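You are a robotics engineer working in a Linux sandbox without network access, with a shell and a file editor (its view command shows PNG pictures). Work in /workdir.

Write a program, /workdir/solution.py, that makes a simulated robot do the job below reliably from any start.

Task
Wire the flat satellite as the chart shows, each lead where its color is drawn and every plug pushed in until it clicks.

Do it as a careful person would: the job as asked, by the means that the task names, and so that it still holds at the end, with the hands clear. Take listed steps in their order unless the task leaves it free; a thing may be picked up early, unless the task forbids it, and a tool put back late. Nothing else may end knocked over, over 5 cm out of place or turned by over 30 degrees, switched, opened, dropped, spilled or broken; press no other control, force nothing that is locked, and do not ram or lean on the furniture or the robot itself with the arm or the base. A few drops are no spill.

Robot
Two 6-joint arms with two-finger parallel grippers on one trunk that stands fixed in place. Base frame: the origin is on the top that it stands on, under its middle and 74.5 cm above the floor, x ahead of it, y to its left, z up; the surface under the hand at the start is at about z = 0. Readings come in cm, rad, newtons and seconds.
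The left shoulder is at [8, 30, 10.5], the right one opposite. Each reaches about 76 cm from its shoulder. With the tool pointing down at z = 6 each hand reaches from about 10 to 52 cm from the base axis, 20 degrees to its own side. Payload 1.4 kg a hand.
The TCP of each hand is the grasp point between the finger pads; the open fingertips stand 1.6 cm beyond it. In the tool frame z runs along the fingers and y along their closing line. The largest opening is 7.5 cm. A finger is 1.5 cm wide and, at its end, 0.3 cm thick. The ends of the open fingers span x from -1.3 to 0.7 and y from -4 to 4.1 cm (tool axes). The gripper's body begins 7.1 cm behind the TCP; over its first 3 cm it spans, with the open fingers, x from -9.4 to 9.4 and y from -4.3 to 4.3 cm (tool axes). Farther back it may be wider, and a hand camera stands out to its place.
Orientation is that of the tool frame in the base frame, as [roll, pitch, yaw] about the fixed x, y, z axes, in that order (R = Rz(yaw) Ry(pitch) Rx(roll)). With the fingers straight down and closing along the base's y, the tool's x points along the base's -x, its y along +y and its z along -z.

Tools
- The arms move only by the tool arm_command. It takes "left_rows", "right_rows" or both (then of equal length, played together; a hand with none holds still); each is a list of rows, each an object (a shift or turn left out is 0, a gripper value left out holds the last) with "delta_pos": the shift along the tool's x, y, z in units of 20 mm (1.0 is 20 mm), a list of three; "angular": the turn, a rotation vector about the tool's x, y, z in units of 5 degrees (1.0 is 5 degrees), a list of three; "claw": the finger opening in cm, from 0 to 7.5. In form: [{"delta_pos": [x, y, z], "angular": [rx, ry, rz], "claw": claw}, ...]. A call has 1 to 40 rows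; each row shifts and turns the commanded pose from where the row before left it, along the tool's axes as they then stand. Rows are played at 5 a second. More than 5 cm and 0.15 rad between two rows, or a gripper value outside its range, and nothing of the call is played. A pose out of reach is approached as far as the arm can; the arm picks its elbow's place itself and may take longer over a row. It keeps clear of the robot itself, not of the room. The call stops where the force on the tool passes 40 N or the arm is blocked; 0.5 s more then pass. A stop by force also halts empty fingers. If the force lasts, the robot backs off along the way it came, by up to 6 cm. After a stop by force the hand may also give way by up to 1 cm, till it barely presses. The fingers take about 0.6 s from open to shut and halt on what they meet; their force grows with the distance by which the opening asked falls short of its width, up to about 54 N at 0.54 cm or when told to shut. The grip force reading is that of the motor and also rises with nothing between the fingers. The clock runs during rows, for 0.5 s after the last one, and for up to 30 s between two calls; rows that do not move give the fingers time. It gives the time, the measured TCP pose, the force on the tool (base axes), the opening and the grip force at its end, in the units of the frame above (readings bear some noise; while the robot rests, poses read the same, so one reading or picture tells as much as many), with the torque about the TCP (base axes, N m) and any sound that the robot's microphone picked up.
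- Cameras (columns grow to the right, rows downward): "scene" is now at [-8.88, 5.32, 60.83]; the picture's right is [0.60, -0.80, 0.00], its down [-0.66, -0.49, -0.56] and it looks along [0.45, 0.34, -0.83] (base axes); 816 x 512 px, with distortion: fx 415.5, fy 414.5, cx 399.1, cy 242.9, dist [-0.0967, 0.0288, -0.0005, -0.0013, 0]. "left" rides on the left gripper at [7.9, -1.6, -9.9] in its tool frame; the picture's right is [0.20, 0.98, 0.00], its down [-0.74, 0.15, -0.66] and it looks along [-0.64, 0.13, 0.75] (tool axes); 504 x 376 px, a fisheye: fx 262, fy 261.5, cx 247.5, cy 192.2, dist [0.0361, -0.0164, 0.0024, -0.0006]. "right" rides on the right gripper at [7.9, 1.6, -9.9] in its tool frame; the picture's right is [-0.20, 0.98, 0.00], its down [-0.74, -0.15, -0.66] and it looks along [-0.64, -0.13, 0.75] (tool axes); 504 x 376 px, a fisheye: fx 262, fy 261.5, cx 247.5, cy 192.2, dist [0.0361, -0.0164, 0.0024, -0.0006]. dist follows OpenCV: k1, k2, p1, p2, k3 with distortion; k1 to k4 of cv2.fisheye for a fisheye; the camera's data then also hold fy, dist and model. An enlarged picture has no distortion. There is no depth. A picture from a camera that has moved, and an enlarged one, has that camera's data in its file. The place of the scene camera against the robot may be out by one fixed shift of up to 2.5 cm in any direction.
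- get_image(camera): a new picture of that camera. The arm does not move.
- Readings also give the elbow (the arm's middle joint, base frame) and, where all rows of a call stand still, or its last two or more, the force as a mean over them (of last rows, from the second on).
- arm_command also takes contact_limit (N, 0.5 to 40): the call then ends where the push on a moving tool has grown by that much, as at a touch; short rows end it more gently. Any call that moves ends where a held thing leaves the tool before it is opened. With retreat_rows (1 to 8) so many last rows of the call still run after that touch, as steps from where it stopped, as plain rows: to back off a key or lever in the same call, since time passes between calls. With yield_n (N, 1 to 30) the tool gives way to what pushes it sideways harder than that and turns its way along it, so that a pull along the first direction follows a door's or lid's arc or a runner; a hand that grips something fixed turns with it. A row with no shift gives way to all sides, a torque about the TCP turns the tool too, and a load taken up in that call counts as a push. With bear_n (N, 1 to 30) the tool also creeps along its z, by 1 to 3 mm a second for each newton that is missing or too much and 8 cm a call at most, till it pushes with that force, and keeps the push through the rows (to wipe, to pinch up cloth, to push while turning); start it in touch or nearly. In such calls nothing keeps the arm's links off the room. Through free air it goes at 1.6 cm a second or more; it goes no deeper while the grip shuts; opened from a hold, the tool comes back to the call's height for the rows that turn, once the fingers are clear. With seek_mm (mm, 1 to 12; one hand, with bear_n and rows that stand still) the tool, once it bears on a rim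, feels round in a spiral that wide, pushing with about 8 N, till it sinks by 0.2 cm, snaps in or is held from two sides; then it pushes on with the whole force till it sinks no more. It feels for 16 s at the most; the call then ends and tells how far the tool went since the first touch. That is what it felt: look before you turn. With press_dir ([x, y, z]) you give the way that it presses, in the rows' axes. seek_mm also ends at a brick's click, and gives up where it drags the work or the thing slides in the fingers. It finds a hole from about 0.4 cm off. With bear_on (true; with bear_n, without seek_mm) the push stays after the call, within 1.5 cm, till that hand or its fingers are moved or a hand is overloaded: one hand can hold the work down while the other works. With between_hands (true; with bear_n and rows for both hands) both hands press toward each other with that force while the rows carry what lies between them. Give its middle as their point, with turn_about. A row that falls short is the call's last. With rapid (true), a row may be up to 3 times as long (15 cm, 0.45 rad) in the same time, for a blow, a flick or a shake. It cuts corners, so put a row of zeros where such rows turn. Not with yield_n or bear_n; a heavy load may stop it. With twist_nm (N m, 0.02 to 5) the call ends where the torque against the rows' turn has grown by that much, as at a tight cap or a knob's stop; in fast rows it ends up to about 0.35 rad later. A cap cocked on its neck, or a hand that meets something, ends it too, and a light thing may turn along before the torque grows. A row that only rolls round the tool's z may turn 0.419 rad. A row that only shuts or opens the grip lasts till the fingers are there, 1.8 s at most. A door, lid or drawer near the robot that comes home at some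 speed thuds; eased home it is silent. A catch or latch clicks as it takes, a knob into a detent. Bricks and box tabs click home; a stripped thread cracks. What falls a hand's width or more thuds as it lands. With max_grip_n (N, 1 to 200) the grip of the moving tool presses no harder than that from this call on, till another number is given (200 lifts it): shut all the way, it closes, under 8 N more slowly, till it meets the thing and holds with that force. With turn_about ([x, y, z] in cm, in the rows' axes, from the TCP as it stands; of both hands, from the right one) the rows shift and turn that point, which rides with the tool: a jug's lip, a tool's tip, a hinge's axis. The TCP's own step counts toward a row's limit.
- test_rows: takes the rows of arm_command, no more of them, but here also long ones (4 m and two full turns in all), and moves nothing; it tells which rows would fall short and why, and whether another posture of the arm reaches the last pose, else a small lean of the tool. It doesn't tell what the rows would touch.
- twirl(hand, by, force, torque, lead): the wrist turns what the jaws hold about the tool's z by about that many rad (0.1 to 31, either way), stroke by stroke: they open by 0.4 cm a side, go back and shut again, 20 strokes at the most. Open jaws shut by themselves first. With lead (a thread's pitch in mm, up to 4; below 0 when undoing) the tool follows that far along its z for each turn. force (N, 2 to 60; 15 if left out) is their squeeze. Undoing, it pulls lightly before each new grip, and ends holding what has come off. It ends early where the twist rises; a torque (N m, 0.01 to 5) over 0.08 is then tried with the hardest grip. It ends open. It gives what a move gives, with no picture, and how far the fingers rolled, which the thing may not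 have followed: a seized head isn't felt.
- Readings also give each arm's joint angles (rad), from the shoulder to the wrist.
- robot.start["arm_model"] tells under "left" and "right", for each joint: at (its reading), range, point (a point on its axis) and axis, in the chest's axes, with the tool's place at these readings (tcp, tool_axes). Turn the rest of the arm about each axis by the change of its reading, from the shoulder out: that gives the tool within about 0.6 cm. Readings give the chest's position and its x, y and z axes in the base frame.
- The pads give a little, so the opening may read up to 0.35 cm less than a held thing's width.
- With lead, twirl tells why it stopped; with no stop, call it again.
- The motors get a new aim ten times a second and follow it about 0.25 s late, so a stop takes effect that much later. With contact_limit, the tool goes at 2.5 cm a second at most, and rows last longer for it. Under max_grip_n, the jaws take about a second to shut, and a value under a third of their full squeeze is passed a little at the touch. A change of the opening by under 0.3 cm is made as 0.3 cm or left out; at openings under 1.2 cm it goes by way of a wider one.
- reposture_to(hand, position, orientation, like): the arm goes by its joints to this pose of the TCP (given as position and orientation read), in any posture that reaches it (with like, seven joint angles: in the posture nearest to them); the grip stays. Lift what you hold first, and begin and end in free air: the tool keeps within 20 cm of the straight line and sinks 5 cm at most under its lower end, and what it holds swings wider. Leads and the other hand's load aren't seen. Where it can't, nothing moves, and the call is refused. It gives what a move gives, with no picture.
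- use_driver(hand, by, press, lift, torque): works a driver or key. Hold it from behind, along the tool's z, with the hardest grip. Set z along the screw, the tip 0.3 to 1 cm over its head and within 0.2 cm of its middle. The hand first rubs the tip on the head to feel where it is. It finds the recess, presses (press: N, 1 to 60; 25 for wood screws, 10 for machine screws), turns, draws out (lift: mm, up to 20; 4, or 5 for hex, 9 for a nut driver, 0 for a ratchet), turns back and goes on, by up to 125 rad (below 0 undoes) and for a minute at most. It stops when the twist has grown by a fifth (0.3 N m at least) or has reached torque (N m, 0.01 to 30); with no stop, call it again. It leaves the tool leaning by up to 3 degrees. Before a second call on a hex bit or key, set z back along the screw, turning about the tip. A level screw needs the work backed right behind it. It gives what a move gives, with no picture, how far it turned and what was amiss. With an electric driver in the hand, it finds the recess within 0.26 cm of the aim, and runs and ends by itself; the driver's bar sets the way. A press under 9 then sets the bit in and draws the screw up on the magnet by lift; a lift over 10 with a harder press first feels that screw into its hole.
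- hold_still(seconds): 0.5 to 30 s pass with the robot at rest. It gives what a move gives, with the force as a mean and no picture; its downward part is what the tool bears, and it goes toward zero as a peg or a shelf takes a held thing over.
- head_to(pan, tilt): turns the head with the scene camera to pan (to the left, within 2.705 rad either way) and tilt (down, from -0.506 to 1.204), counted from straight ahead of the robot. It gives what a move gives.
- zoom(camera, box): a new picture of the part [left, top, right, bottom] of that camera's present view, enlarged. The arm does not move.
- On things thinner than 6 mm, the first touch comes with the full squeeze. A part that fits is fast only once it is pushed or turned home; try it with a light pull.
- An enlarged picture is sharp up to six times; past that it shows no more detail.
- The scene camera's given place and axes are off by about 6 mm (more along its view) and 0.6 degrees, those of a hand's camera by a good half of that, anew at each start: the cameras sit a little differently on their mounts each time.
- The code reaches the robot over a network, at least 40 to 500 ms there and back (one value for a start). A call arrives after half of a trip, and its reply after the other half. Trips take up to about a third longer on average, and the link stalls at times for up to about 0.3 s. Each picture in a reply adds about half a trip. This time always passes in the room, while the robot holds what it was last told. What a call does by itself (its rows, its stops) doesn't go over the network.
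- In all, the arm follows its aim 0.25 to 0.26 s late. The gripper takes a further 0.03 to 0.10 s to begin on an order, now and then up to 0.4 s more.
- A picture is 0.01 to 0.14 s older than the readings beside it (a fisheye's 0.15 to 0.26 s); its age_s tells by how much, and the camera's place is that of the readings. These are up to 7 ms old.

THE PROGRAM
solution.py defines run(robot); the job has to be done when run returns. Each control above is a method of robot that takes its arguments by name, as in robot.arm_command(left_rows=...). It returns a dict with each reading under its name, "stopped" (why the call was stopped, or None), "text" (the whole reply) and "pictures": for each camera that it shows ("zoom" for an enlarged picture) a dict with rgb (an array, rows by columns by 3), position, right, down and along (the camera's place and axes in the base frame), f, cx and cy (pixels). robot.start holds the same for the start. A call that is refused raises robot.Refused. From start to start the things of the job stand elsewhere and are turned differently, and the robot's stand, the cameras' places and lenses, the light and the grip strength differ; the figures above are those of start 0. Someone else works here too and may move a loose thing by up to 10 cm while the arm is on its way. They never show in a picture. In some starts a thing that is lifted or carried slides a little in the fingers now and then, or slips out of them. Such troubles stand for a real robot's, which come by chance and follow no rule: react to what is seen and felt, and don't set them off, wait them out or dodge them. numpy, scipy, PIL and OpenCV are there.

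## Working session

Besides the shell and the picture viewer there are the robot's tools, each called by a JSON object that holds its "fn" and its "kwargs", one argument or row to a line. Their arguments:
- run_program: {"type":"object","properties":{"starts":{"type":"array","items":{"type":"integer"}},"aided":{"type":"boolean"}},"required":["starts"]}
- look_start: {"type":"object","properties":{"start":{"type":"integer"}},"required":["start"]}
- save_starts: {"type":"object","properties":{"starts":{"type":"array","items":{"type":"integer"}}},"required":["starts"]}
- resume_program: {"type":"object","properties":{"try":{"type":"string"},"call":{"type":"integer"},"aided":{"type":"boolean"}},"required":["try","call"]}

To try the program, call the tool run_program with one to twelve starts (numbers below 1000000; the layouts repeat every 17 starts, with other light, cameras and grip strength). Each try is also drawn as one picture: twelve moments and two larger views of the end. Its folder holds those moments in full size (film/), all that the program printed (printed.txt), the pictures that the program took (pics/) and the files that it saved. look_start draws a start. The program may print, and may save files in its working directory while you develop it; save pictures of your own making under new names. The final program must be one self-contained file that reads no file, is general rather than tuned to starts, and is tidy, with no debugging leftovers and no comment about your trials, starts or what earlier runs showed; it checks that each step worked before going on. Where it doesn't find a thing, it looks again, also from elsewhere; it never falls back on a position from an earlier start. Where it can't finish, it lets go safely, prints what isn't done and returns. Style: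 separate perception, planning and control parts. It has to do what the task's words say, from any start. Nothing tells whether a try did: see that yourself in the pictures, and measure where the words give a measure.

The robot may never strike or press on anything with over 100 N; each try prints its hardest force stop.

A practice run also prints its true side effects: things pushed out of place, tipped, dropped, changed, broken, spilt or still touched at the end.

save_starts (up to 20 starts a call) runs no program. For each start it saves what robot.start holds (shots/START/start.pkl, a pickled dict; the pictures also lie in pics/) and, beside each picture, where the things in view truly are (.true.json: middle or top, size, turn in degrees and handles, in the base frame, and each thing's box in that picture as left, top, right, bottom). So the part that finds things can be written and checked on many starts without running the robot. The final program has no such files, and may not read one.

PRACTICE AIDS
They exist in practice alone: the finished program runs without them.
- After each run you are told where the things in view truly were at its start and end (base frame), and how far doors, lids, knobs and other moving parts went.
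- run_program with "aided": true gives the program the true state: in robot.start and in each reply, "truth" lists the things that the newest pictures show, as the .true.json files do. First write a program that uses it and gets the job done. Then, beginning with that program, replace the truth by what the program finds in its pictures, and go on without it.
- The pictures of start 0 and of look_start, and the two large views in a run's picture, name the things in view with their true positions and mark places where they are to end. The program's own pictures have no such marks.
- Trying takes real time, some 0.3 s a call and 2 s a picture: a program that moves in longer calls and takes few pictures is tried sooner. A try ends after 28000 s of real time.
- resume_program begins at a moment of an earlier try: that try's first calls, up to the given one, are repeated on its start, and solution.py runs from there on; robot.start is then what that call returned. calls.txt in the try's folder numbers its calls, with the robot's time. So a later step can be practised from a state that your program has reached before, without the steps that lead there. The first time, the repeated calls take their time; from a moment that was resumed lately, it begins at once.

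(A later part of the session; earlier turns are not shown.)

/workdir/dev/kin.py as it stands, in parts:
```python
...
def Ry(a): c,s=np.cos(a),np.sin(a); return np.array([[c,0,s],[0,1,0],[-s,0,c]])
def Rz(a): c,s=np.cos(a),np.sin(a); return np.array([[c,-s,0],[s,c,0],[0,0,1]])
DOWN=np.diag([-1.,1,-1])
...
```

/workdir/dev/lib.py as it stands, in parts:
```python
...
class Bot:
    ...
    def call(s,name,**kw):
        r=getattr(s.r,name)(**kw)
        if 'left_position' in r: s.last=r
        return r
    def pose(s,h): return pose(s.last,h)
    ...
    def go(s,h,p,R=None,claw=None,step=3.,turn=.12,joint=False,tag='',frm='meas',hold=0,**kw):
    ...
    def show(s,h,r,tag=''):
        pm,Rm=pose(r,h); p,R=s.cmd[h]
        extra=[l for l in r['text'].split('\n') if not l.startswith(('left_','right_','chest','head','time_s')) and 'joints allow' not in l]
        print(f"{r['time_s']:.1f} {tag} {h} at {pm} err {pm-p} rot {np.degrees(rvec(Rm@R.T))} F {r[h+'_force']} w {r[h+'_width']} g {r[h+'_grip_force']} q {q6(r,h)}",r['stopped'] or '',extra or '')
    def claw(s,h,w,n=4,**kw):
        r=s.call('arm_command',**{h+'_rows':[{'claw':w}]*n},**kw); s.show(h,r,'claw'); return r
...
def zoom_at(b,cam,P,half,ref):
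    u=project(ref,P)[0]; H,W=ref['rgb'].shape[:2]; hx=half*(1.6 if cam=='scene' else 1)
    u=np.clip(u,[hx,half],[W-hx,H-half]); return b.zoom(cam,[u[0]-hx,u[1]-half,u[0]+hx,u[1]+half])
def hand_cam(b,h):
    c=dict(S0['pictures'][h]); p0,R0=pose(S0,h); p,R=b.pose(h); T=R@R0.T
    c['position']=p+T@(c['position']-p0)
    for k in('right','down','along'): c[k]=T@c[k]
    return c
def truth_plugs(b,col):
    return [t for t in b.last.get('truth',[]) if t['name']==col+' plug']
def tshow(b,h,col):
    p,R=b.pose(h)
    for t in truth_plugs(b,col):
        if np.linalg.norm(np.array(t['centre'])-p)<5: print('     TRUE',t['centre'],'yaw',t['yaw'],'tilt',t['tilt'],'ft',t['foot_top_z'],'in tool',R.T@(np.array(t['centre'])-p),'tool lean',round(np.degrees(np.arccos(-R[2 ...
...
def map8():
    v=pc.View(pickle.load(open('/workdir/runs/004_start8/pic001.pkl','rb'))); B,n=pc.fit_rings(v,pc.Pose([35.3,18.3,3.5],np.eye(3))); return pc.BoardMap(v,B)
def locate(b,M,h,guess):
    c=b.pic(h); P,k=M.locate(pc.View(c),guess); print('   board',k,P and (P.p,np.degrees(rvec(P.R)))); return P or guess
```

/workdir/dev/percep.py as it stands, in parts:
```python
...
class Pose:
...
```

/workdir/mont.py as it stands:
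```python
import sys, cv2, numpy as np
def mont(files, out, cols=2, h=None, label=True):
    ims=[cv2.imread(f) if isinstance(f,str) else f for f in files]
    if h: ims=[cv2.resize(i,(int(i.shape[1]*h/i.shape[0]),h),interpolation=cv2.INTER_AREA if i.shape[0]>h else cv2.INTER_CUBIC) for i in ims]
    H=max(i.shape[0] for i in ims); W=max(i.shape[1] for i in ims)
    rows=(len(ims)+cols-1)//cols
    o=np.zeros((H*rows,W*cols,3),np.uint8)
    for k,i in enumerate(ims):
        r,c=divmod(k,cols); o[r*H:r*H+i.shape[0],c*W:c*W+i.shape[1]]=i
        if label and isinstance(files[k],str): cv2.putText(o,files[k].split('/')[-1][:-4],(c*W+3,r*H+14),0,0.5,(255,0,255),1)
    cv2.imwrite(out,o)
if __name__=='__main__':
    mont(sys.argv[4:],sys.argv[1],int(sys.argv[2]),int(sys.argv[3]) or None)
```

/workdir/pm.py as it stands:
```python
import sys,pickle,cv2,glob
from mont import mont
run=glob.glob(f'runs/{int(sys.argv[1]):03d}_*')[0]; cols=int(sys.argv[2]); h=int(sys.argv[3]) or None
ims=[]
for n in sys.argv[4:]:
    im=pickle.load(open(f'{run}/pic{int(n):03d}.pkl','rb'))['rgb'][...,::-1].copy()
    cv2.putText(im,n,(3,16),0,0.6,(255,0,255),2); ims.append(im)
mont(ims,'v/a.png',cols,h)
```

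View /workdir/v/a.png

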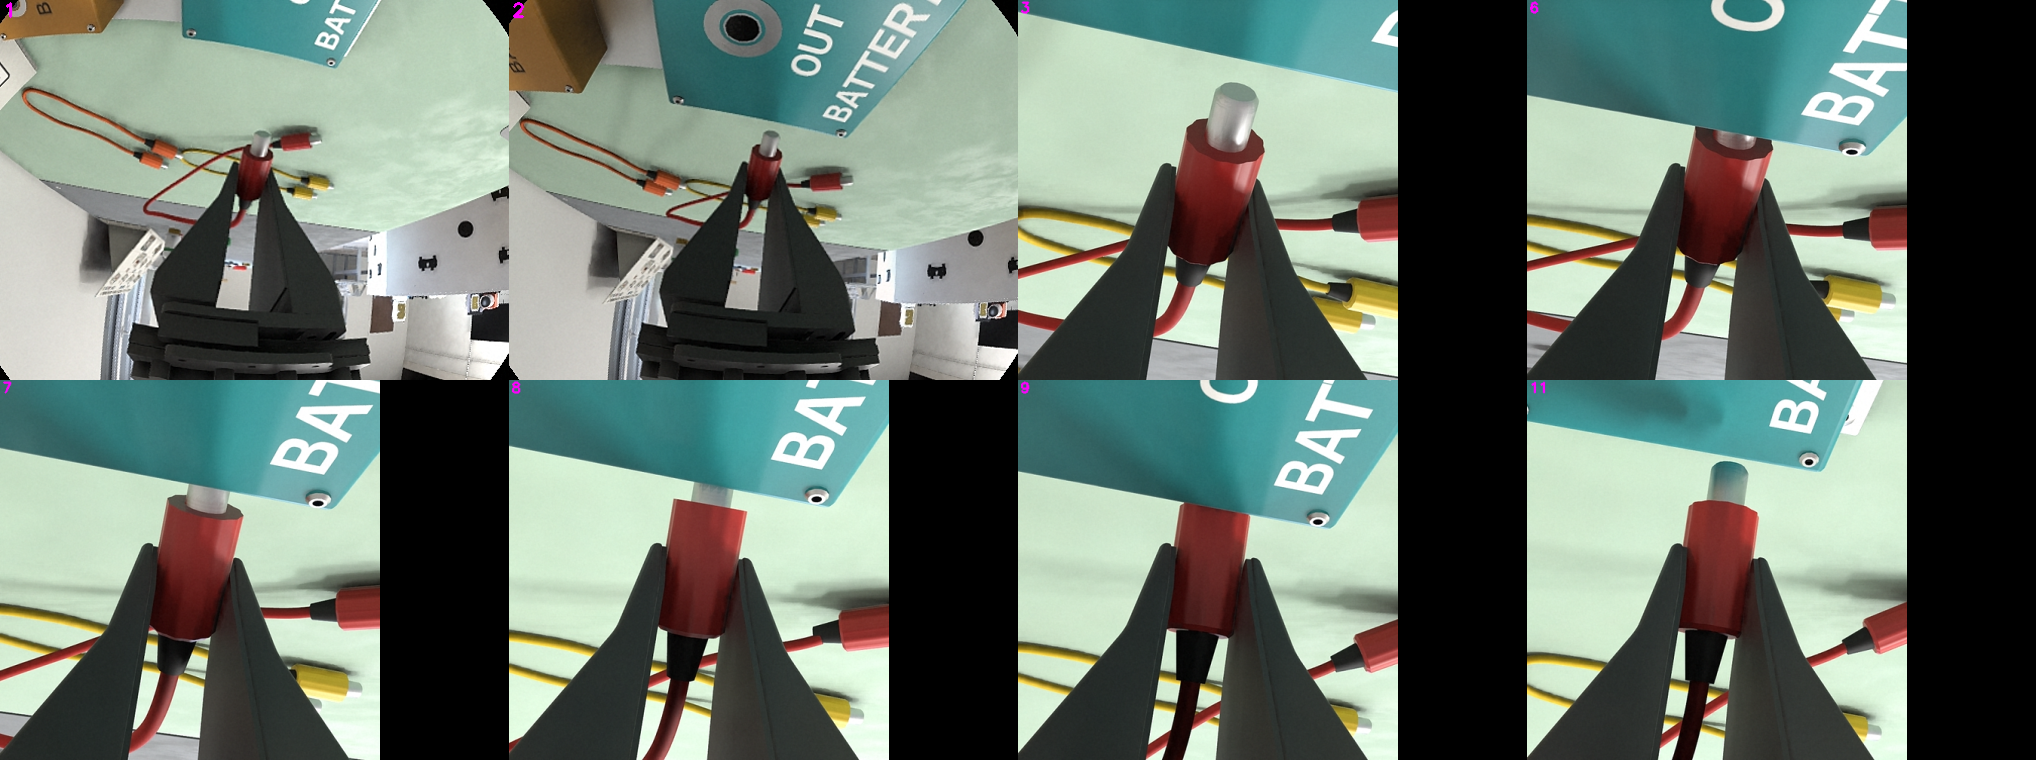

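```bash
cd /workdir; cat >> dev/lib.py <<'E'
def true_plug(b,h,col,sign=1):
    p,R=b.pose(h); t=min(truth_plugs(b,col),key=lambda t:np.linalg.norm(np.array(t['centre'])-p))
    a=np.radians(t['yaw']+90); ti=np.radians(t['tilt']); rear=np.array([np.cos(a)*np.sin(ti),np.sin(a)*np.sin(ti),np.cos(ti)])
    return R.T@(np.array(t['centre'])-p), -R.T@rear
E
cat > solution.py <<'E'
import sys; sys.path.insert(0,'/workdir/dev')
from lib import *
def run(robot):
    b=Bot(robot); h='left'; M=map8(); B=pc.Pose([33.9,19.35,3.85],np.eye(3))
    def look():
        p,R=b.pose(h); zoom_at(b,h,p+R@[0,0,2.5],70,hand_cam(b,h)); tshow(b,h,'red')
    for i in range(3):
        p,R=b.pose(h); b.go(h,p+[0,-.5,0.15],R@Ry(np.radians(3)),step=.3); look()
    b.claw(h,0,n=3,max_grip_n=200)
    p,R=b.pose(h); b.go(h,p+[0,0.5,4],R); look()
    c,d=true_plug(b,h,'red'); th=np.arctan2(d[0],d[2]); print('theta',np.degrees(th),d,c)
    R=Rz(0.1)@Ry(-th)@DOWN
    S=B@[0,14,0]
    b.go(h,S+[0,0,4]-R@(c+2.3*d),R,joint=True); B=locate(b,M,h,B); look()
    c,d=true_plug(b,h,'red'); tip=c+2.3*d; print(c,d)
    S=B@[0,14,0]
    b.go(h,S+[0,0,1.2]-R@tip,R); B=locate(b,M,h,B); look()
    S=B@[0,14,0]
    b.go(h,S+[0,0,.5]-R@tip,R); look()
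    pd=[float(x) for x in b.pose(h)[1].T@[0,0,-1]]
    r=b.call('arm_command',left_rows=[{}]*10,bear_n=20,seek_mm=6,press_dir=pd); b.show(h,r,'seek'); print(r['text']); look()
E
```

```text
(no output)
```

{"fn": "resume_program", "kwargs": {
  "try": "runs/008_start8",
  "call": 47,
  "aided": true
}}

```text
start 8: the program ran to its end; ended at 88 s after 19 calls; force stops 0; side effects: fs red lead b is still touched; fs red lead is still touched; picture: runs/009_start8/film.png
truly, at the start (base frame, cm): red lead middle [37.7, 44.2, 0.3]; red plug middle [28.3, 47.9, 0.8], turned -99.0 degrees; red plug middle [27.6, 43.7, 0.8], turned -99.0 degrees; orange lead middle [49.1, 52.0, 0.3]; orange plug middle [41.8, 59.0, 0.8], turned -121.0 degrees; orange plug middle [39.6, 55.4, 0.8], turned -121.0 degrees; yellow lead middle [31.3, 58.6, 0.3]; yellow plug middle [21.7, 61.8, 0.8], turned -96.0 degrees; yellow plug middle [21.2, 57.6, 0.8], turned -96.0 degrees; blue lead middle [49.8, -13.7, 0.3]; blue plug middle [39.8, -12.6, 0.8], turned -84.0 degrees; blue plug middle [40.2, -16.8, 0.8], turned -84.0 degrees; green lead middle [27.4, -2.9, 0.3]; green plug middle [17.6, 0.0, 0.8], turned -94.0 degrees; green plug middle [17.3, -4.2, 0.8], turned -94.0 degrees; heater collar middle [35.5, 103.0, 1.4], turned -90.0 degrees
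truly, at the end (base frame, cm): red lead middle [38.0, 37.2, 7.0]; red plug middle [28.8, 40.9, 1.2], turned -114.0 degrees; red plug middle [39.5, 33.6, 4.3], turned -83.0 degrees; orange lead middle [49.1, 52.0, 0.3]; orange plug middle [41.8, 59.0, 0.8], turned -121.0 degrees; orange plug middle [39.6, 55.4, 0.8], turned -121.0 degrees; yellow lead middle [31.3, 58.6, 0.3]; blue lead middle [49.8, -13.7, 0.3]; blue plug middle [39.8, -12.6, 0.8], turned -84.0 degrees; blue plug middle [40.2, -16.8, 0.8], turned -84.0 degrees; green lead middle [27.4, -2.9, 0.3]; green plug middle [17.6, 0.0, 0.8], turned -94.0 degrees; green plug middle [17.3, -4.2, 0.8], turned -94.0 degrees; wiring chart middle [61.3, 24.0, 13.3], turned -86.0 degrees
eft
   board 64 (array([33.64, 19.27,  3.91]), array([-0.92,  0.38, -0.61]))
pic 6 left
     TRUE [33.6, 33.7, 10.8] yaw -86.0 tilt 71 ft [9.2, 12.4] in tool [-1.33  0.23  1.58] tool lean 47.7
[-1.33  0.23  1.58] [ 0.88  0.05 -0.48]
72.7  left at [34.09 32.84  6.06] err [ 0.15 -0.1   0.35] rot [-0.05 -0.96 -0.81] F [1.6, 1.6, 3.0] w 1.34 g 56.4 q [-0.11 -0.5   2.65  0.15  1.55 -0.01]  
pic 7 left
   board 22 (array([33.63, 19.44,  3.78]), array([-0.98,  0.67, -0.74]))
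pic 8 left
     TRUE [36.2, 33.2, 6.0] yaw -88.0 tilt 72 ft [4.5, 7.6] in tool [-1.37  0.18  1.63] tool lean 48.3
75.1  left at [34.1  32.97  4.95] err [ 0.14 -0.14  0.08] rot [-0.   -0.15 -0.56] F [-0.5, -0.6, 4.2] w 1.34 g 55.8 q [-0.11 -0.46  2.67  0.11  1.55 -0.01]  
pic 9 left
     TRUE [36.2, 33.2, 4.9] yaw -88.0 tilt 71 ft [3.3, 6.5] in tool [-1.39  0.04  1.59] tool lean 47.5
87.5 seek left at [37.53 33.34  3.56] err [ 3.57  0.23 -1.31] rot [  1.6  -13.07  -0.82] F [-0.9, 0.1, 1.6] w 1.34 g 56.0 q [-0.11 -0.32  2.83 -0.43  1.55 -0.02] stopped in row 10 (left hand): it sank and bears again, or is held from two sides; the commanded pose is now the measured one ['the left tool went since the first touch: [1.44, 0.18, -0.72]', 'stopped in row 10 (left hand): it sank and bears again, or is held from two sides; the commanded pose is now the measured one']
time_s: 87.5
left_position: [37.53, 33.34, 3.56]
left_orientation: [3.128, 1.056, -3.067]
left_force: [-0.9, 0.1, 1.6]
left_mean force: [-4.5, -0.71, 10.91]
left_moment: [-0.01, -0.07, -0.01]
left_width: 1.34
left_grip_force: 56.0
left_joint angles: [-0.113, -0.318, 0.0, 2.834, -0.431, 1.552, -0.019]
left_elbow: [-0.19, 29.3, 35.58]
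right_position: [39.71, -29.55, 12.41]
right_orientation: [3.135, -0.016, -3.142]
right_force: [0.9, 0.3, 0.0]
right_mean force: [-0.02, 0.07, 0.01]
right_moment: [0.0, 0.02, 0.01]
right_width: 7.5
right_grip_force: 0.0
right_joint angles: [0.009, 0.445, 0.0, 1.286, 1.426, 1.564, 0.009]
right_elbow: [19.28, -29.89, 34.31]
left joints allow a turn about the tool's z of: [2.094, -2.094]
the left tool went since the first touch: [1.44, 0.18, -0.72]
chest position: [-0.01, -0.01, 10.5]
chest axes: [[1.0, 0.0, 0.0], [0.0, 1.0, 0.0], [0.0, 0.0, 1.0]]
head pan, tilt: [0.305, 0.857]
stopped in row 10 (left hand): it sank and bears again, or is held from two sides; the commanded pose is now the measured one
pic 10 left
     TRUE [39.6, 33.6, 4.4] yaw -83.0 tilt 96 ft [3.2, 5.5] in tool [-1.76  0.09  1.4 ] tool lean 60.5
```

```bash
cd /workdir; head -22 runs/009_start8/printed.txt | cut -c1-220; python3 pm.py 9 4 380 1 2 3 4 6 7 8 9;  cat runs/009_start8/calls.txt | tail -20| tr '\n' ';'
```

```text
59.7  left at [30.97 37.36  5.71] err [ 0.03 -0.24 -0.05] rot [ 0.37 -0.15 -0.2 ] F [0.2, 1.5, -1.0] w 1.46 g 5.5 q [-0.22 -0.04  2.12  0.99  1.93  1.35]  
pic 1 left
     TRUE [30.9, 38.5, 4.3] yaw -11.0 tilt 0 ft [2.0, 6.6] in tool [-0.56  0.05  1.73] tool lean 21.0
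61.3  left at [30.97 36.93  5.91] err [0.   0.07 0.05] rot [-0.09 -0.21  0.43] F [-2.8, 1.2, -1.8] w 1.46 g 5.4 q [-0.24 -0.04  2.11  1.    1.88  1.34]  
pic 2 left
     TRUE [30.9, 38.4, 4.4] yaw -11.0 tilt 9 ft [2.0, 6.8] in tool [-0.94  0.04  1.89] tool lean 17.9
63.0  left at [30.99 36.1   6.09] err [ 0.02 -0.33  0.03] rot [-0.78 -0.19 -0.28] F [-3.7, -0.1, -0.5] w 1.46 g 4.9 q [-0.25 -0.04  2.1   1.02  1.81  1.33]  
pic 3 left
     TRUE [30.9, 38.0, 4.6] yaw -9.0 tilt 33 ft [2.2, 7.0] in tool [-1.48  0.07  1.91] tool lean 14.1
64.8 claw left at [31.06 35.89  6.11] err [ 0.09 -0.54  0.05] rot [-1.47 -0.2  -0.39] F [-3.4, 0.7, -1.6] w 1.34 g 56.0 q [-0.25 -0.04  2.1   1.03  1.8   1.33]  
66.0  left at [30.88 35.83  9.64] err [-0.18 -0.56 -0.47] rot [-1.56  1.46 -0.36] F [-0.5, -2.1, -1.9] w 1.34 g 55.4 q [-0.26 -0.04  1.96  1.2   1.78  1.31]  
pic 4 left
     TRUE [30.8, 37.6, 8.1] yaw -10.0 tilt 36 ft [5.7, 10.5] in tool [-1.42  0.03  1.87] tool lean 11.9
theta 47.34751981882564 [0.73 0.09 0.68] [-1.42  0.03  1.87]
70.1  left at [31.58 33.23 10.88] err [-0.02  0.34  0.51] rot [-0.37 -0.37  0.9 ] F [2.5, 2.1, 2.9] w 1.34 g 55.7 q [-0.14 -0.66  2.51  0.46  1.55 -0.01]  
pic 5 left
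   board 64 (array([33.64, 19.27,  3.91]), array([-0.92,  0.38, -0.61]))
pic 6 left
     TRUE [33.6, 33.7, 10.8] yaw -86.0 tilt 71 ft [9.2, 12.4] in tool [-1.33  0.23  1.58] tool lean 47.7
[-1.33  0.23  1.58] [ 0.88  0.05 -0.48]
72.7  left at [34.09 32.84  6.06] err [ 0.15 -0.1   0.35] rot [-0.05 -0.96 -0.81] F [1.6, 1.6, 3.0] w 1.34 g 56.4 q [-0.11 -0.5   2.65  0.15  1.55 -0.01]  
pic 7 left
47 58.1 s zoom;48 59.7 s arm_command;49 60.0 s zoom;50 61.3 s arm_command;51 61.6 s zoom;52 63.0 s arm_command;53 63.3 s zoom;54 64.8 s arm_command;55 66.0 s arm_command;56 66.3 s zoom;57 70.1 s arm_command;58 70.4 s get_image;59 71.3 s zoom;60 72.7 s arm_command;61 73.0 s get_image;62 73.9 s zoom;63 75.1 s arm_command;64 75.4 s zoom;65 87.5 s arm_command;66 87.8 s zoom;
```

View /workdir/v/a.png

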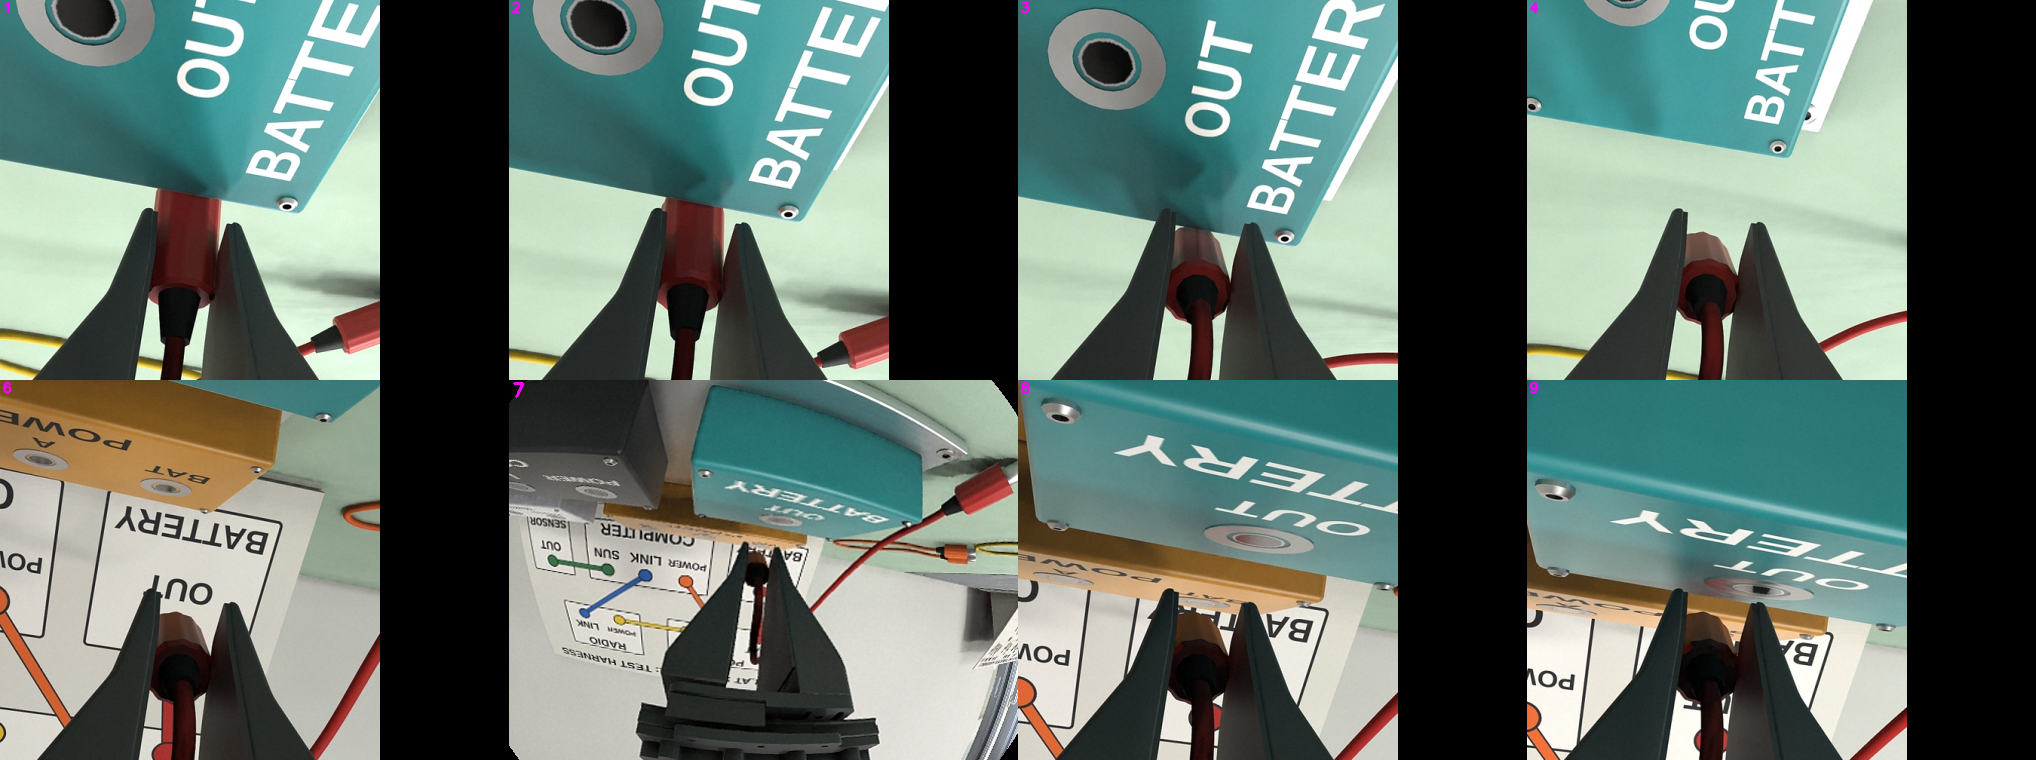

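```bash
cd /workdir; python3 - <<'E'
s=open('dev/lib.py').read()
s=s.replace("    return R.T@(np.array(t['centre'])-p), -R.T@rear","    c=R.T@(np.array(t['centre'])-p); d=-R.T@rear; rear2=rear*[-1,-1,1]; d2=-R.T@rear2\n    pick=lambda d:np.linalg.norm((c-1.25*d-[-.8,0,.5])[[0,2]])\n    return c,min(d,d2,key=pick)")
open('dev/lib.py','w').write(s)
s=open('solution.py').read()
s=s.replace("""    for i in range(3):
        p,R=b.pose(h); b.go(h,p+[0,-.5,0.15],R@Ry(np.radians(3)),step=.3); look()
""","")
open('solution.py','w').write(s)
E
```

```text
(no output)
```

{"fn": "resume_program", "kwargs": {
  "try": "runs/009_start8",
  "call": 49,
  "aided": true
}}

```text
start 8: the program ran to its end; ended at 91 s after 13 calls; force stops 0; side effects: fs red lead b is still touched; picture: runs/010_start8/film.png
truly, at the start (base frame, cm): red lead middle [37.7, 44.2, 0.3]; red plug middle [28.3, 47.9, 0.8], turned -99.0 degrees; red plug middle [27.6, 43.7, 0.8], turned -99.0 degrees; orange lead middle [49.1, 52.0, 0.3]; orange plug middle [41.8, 59.0, 0.8], turned -121.0 degrees; orange plug middle [39.6, 55.4, 0.8], turned -121.0 degrees; yellow lead middle [31.3, 58.6, 0.3]; yellow plug middle [21.7, 61.8, 0.8], turned -96.0 degrees; yellow plug middle [21.2, 57.6, 0.8], turned -96.0 degrees; blue lead middle [49.8, -13.7, 0.3]; blue plug middle [39.8, -12.6, 0.8], turned -84.0 degrees; blue plug middle [40.2, -16.8, 0.8], turned -84.0 degrees; green lead middle [27.4, -2.9, 0.3]; green plug middle [17.6, 0.0, 0.8], turned -94.0 degrees; green plug middle [17.3, -4.2, 0.8], turned -94.0 degrees; heater collar middle [35.5, 103.0, 1.4], turned -90.0 degrees
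truly, at the end (base frame, cm): red lead middle [38.5, 37.6, 4.8]; red plug middle [28.0, 43.3, 0.8], turned -107.0 degrees; red plug middle [34.0, 33.0, 5.9], turned -95.0 degrees; orange lead middle [49.1, 52.0, 0.3]; orange plug middle [41.8, 59.0, 0.8], turned -121.0 degrees; orange plug middle [39.6, 55.4, 0.8], turned -121.0 degrees; yellow lead middle [31.3, 58.6, 0.3]; yellow plug middle [21.7, 61.8, 0.8], turned -96.0 degrees; yellow plug middle [21.2, 57.6, 0.8], turned -96.0 degrees; blue lead middle [49.8, -13.7, 0.3]; blue plug middle [39.8, -12.6, 0.8], turned -84.0 degrees; blue plug middle [40.2, -16.8, 0.8], turned -84.0 degrees; green lead middle [27.4, -2.9, 0.3]; green plug middle [17.6, 0.0, 0.8], turned -94.0 degrees; green plug middle [17.3, -4.2, 0.8], turned -94.0 degrees; wiring chart middle [61.3, 24.0, 13.3], turned -86.0 degrees
05  1.99  1.15  1.88  1.32]  
pic 1 left
     TRUE [30.8, 38.0, 7.7] yaw -11.0 tilt 2 ft [5.4, 10.0] in tool [-0.36  0.09  1.65] tool lean 18.0
theta 19.955848047723848 [ 0.34 -0.01  0.94] [-0.36  0.09  1.65]
66.9  left at [32.79 33.22 11.91] err [-0.22  0.02  0.33] rot [-0.23  0.34  0.59] F [2.0, 0.7, 0.7] w 1.36 g 56.0 q [-0.12 -0.16  1.99  0.97  1.56 -0.01]  
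pic 2 left
   board 75 (array([33.83, 19.25,  3.89]), array([-1.09,  0.46, -0.02]))
pic 3 left
     TRUE [33.5, 33.5, 10.5] yaw -94.0 tilt 1 ft [8.2, 12.8] in tool [-0.22  0.2   1.57] tool lean 19.6
[-0.22  0.2   1.57] [0.35 0.01 0.94]
69.5  left at [33.47 32.94  9.4 ] err [ 0.33 -0.01  0.87] rot [-0.04 -1.54 -0.21] F [1.6, 0.0, 2.9] w 1.36 g 56.1 q [-0.11 -0.15  2.09  0.83  1.56 -0.01]  
pic 4 left
   board 68 (array([33.79, 19.32,  3.86]), array([-1.11,  0.55, -0.01]))
pic 5 left
     TRUE [34.3, 33.2, 8.1] yaw -95.0 tilt 2 ft [5.7, 10.4] in tool [-0.32  0.18  1.52] tool lean 21.5
71.9  left at [33.04 32.83  7.67] err [-0.06 -0.2  -0.13] rot [-0.22  0.23 -0.32] F [-2.0, -0.8, 1.4] w 1.36 g 55.4 q [-0.11 -0.13  2.14  0.79  1.56 -0.01]  
pic 6 left
     TRUE [33.8, 33.1, 6.3] yaw -95.0 tilt 1 ft [4.0, 8.6] in tool [-0.27  0.2   1.55] tool lean 19.7
90.0 seek left at [33.29 32.64  7.23] err [ 0.19 -0.39 -0.57] rot [ 1.48  1.31 -0.26] F [-1.8, 3.4, 11.5] w 1.36 g 55.6 q [-0.08 -0.11  2.13  0.79  1.6   0.01]  ['the left tool went since the first touch: [0.23, -0.13, 0.02]']
time_s: 90.0
left_position: [33.29, 32.64, 7.23]
left_orientation: [3.112, 0.328, -3.056]
left_force: [-1.8, 3.4, 11.5]
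left_mean force: [-3.49, -0.27, 10.88]
left_moment: [-0.01, 0.18, -0.03]
left_width: 1.36
left_grip_force: 55.6
left_joint angles: [-0.077, -0.106, 0.0, 2.131, 0.789, 1.602, 0.007]
left_elbow: [5.2, 29.91, 36.81]
right_position: [39.71, -29.56, 12.41]
right_orientation: [3.135, -0.016, -3.142]
right_force: [-0.1, -0.5, 0.0]
right_mean force: [-0.05, 0.03, -0.01]
right_moment: [0.02, 0.03, -0.02]
right_width: 7.5
right_grip_force: 0.1
right_joint angles: [0.009, 0.445, 0.0, 1.286, 1.426, 1.564, 0.009]
right_elbow: [19.28, -29.89, 34.31]
left joints allow a turn about the tool's z of: [2.094, -2.094]
the left tool went since the first touch: [0.23, -0.13, 0.02]
chest position: [-0.01, -0.01, 10.5]
chest axes: [[1.0, 0.0, 0.0001], [0.0, 1.0, 0.0001], [-0.0001, -0.0001, 1.0]]
head pan, tilt: [0.305, 0.857]
pic 7 left
     TRUE [34.0, 33.0, 5.9] yaw -95.0 tilt 4 ft [3.6, 8.3] in tool [-0.27  0.25  1.51] tool lean 18.9
```

```bash
cd /workdir; grep -v '^left_\|^right_\|^chest' runs/010_start8/printed.txt | cut -c1-260; python3 pm.py 10 3 480 1 2 3 5 6 7;  cat runs/010_start8/calls.txt | tail -14| tr '\n' ';'
```

```text
61.8 claw left at [30.99 37.31  5.71] err [ 0.   -0.02  0.  ] rot [0. 0. 0.] F [-1.3, 1.5, -1.4] w 1.36 g 56.3 q [-0.22 -0.04  2.12  0.99  1.93  1.35]  
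63.0  left at [30.92 37.15  9.16] err [-0.07 -0.66 -0.55] rot [-2.81  0.8  -0.29] F [-0.3, -1.1, -2.0] w 1.36 g 56.1 q [-0.24 -0.05  1.99  1.15  1.88  1.32]  
pic 1 left
     TRUE [30.8, 38.0, 7.7] yaw -11.0 tilt 2 ft [5.4, 10.0] in tool [-0.36  0.09  1.65] tool lean 18.0
theta 19.955848047723848 [ 0.34 -0.01  0.94] [-0.36  0.09  1.65]
66.9  left at [32.79 33.22 11.91] err [-0.22  0.02  0.33] rot [-0.23  0.34  0.59] F [2.0, 0.7, 0.7] w 1.36 g 56.0 q [-0.12 -0.16  1.99  0.97  1.56 -0.01]  
pic 2 left
   board 75 (array([33.83, 19.25,  3.89]), array([-1.09,  0.46, -0.02]))
pic 3 left
     TRUE [33.5, 33.5, 10.5] yaw -94.0 tilt 1 ft [8.2, 12.8] in tool [-0.22  0.2   1.57] tool lean 19.6
[-0.22  0.2   1.57] [0.35 0.01 0.94]
69.5  left at [33.47 32.94  9.4 ] err [ 0.33 -0.01  0.87] rot [-0.04 -1.54 -0.21] F [1.6, 0.0, 2.9] w 1.36 g 56.1 q [-0.11 -0.15  2.09  0.83  1.56 -0.01]  
pic 4 left
   board 68 (array([33.79, 19.32,  3.86]), array([-1.11,  0.55, -0.01]))
pic 5 left
     TRUE [34.3, 33.2, 8.1] yaw -95.0 tilt 2 ft [5.7, 10.4] in tool [-0.32  0.18  1.52] tool lean 21.5
71.9  left at [33.04 32.83  7.67] err [-0.06 -0.2  -0.13] rot [-0.22  0.23 -0.32] F [-2.0, -0.8, 1.4] w 1.36 g 55.4 q [-0.11 -0.13  2.14  0.79  1.56 -0.01]  
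pic 6 left
     TRUE [33.8, 33.1, 6.3] yaw -95.0 tilt 1 ft [4.0, 8.6] in tool [-0.27  0.2   1.55] tool lean 19.7
90.0 seek left at [33.29 32.64  7.23] err [ 0.19 -0.39 -0.57] rot [ 1.48  1.31 -0.26] F [-1.8, 3.4, 11.5] w 1.36 g 55.6 q [-0.08 -0.11  2.13  0.79  1.6   0.01]  ['the left tool went since the first touch: [0.23, -0.13, 0.02]']
time_s: 90.0
left joints allow a turn about the tool's z of: [2.094, -2.094]
the left tool went since the first touch: [0.23, -0.13, 0.02]
head pan, tilt: [0.305, 0.857]
pic 7 left
     TRUE [34.0, 33.0, 5.9] yaw -95.0 tilt 4 ft [3.6, 8.3] in tool [-0.27  0.25  1.51] tool lean 18.9
49 60.0 s zoom;50 61.8 s arm_command;51 63.0 s arm_command;52 63.3 s zoom;53 66.9 s arm_command;54 67.2 s get_image;55 68.1 s zoom;56 69.5 s arm_command;57 69.8 s get_image;58 70.8 s zoom;59 71.9 s arm_command;60 72.2 s zoom;61 90.0 s arm_command;62 90.2 s zoom;
```

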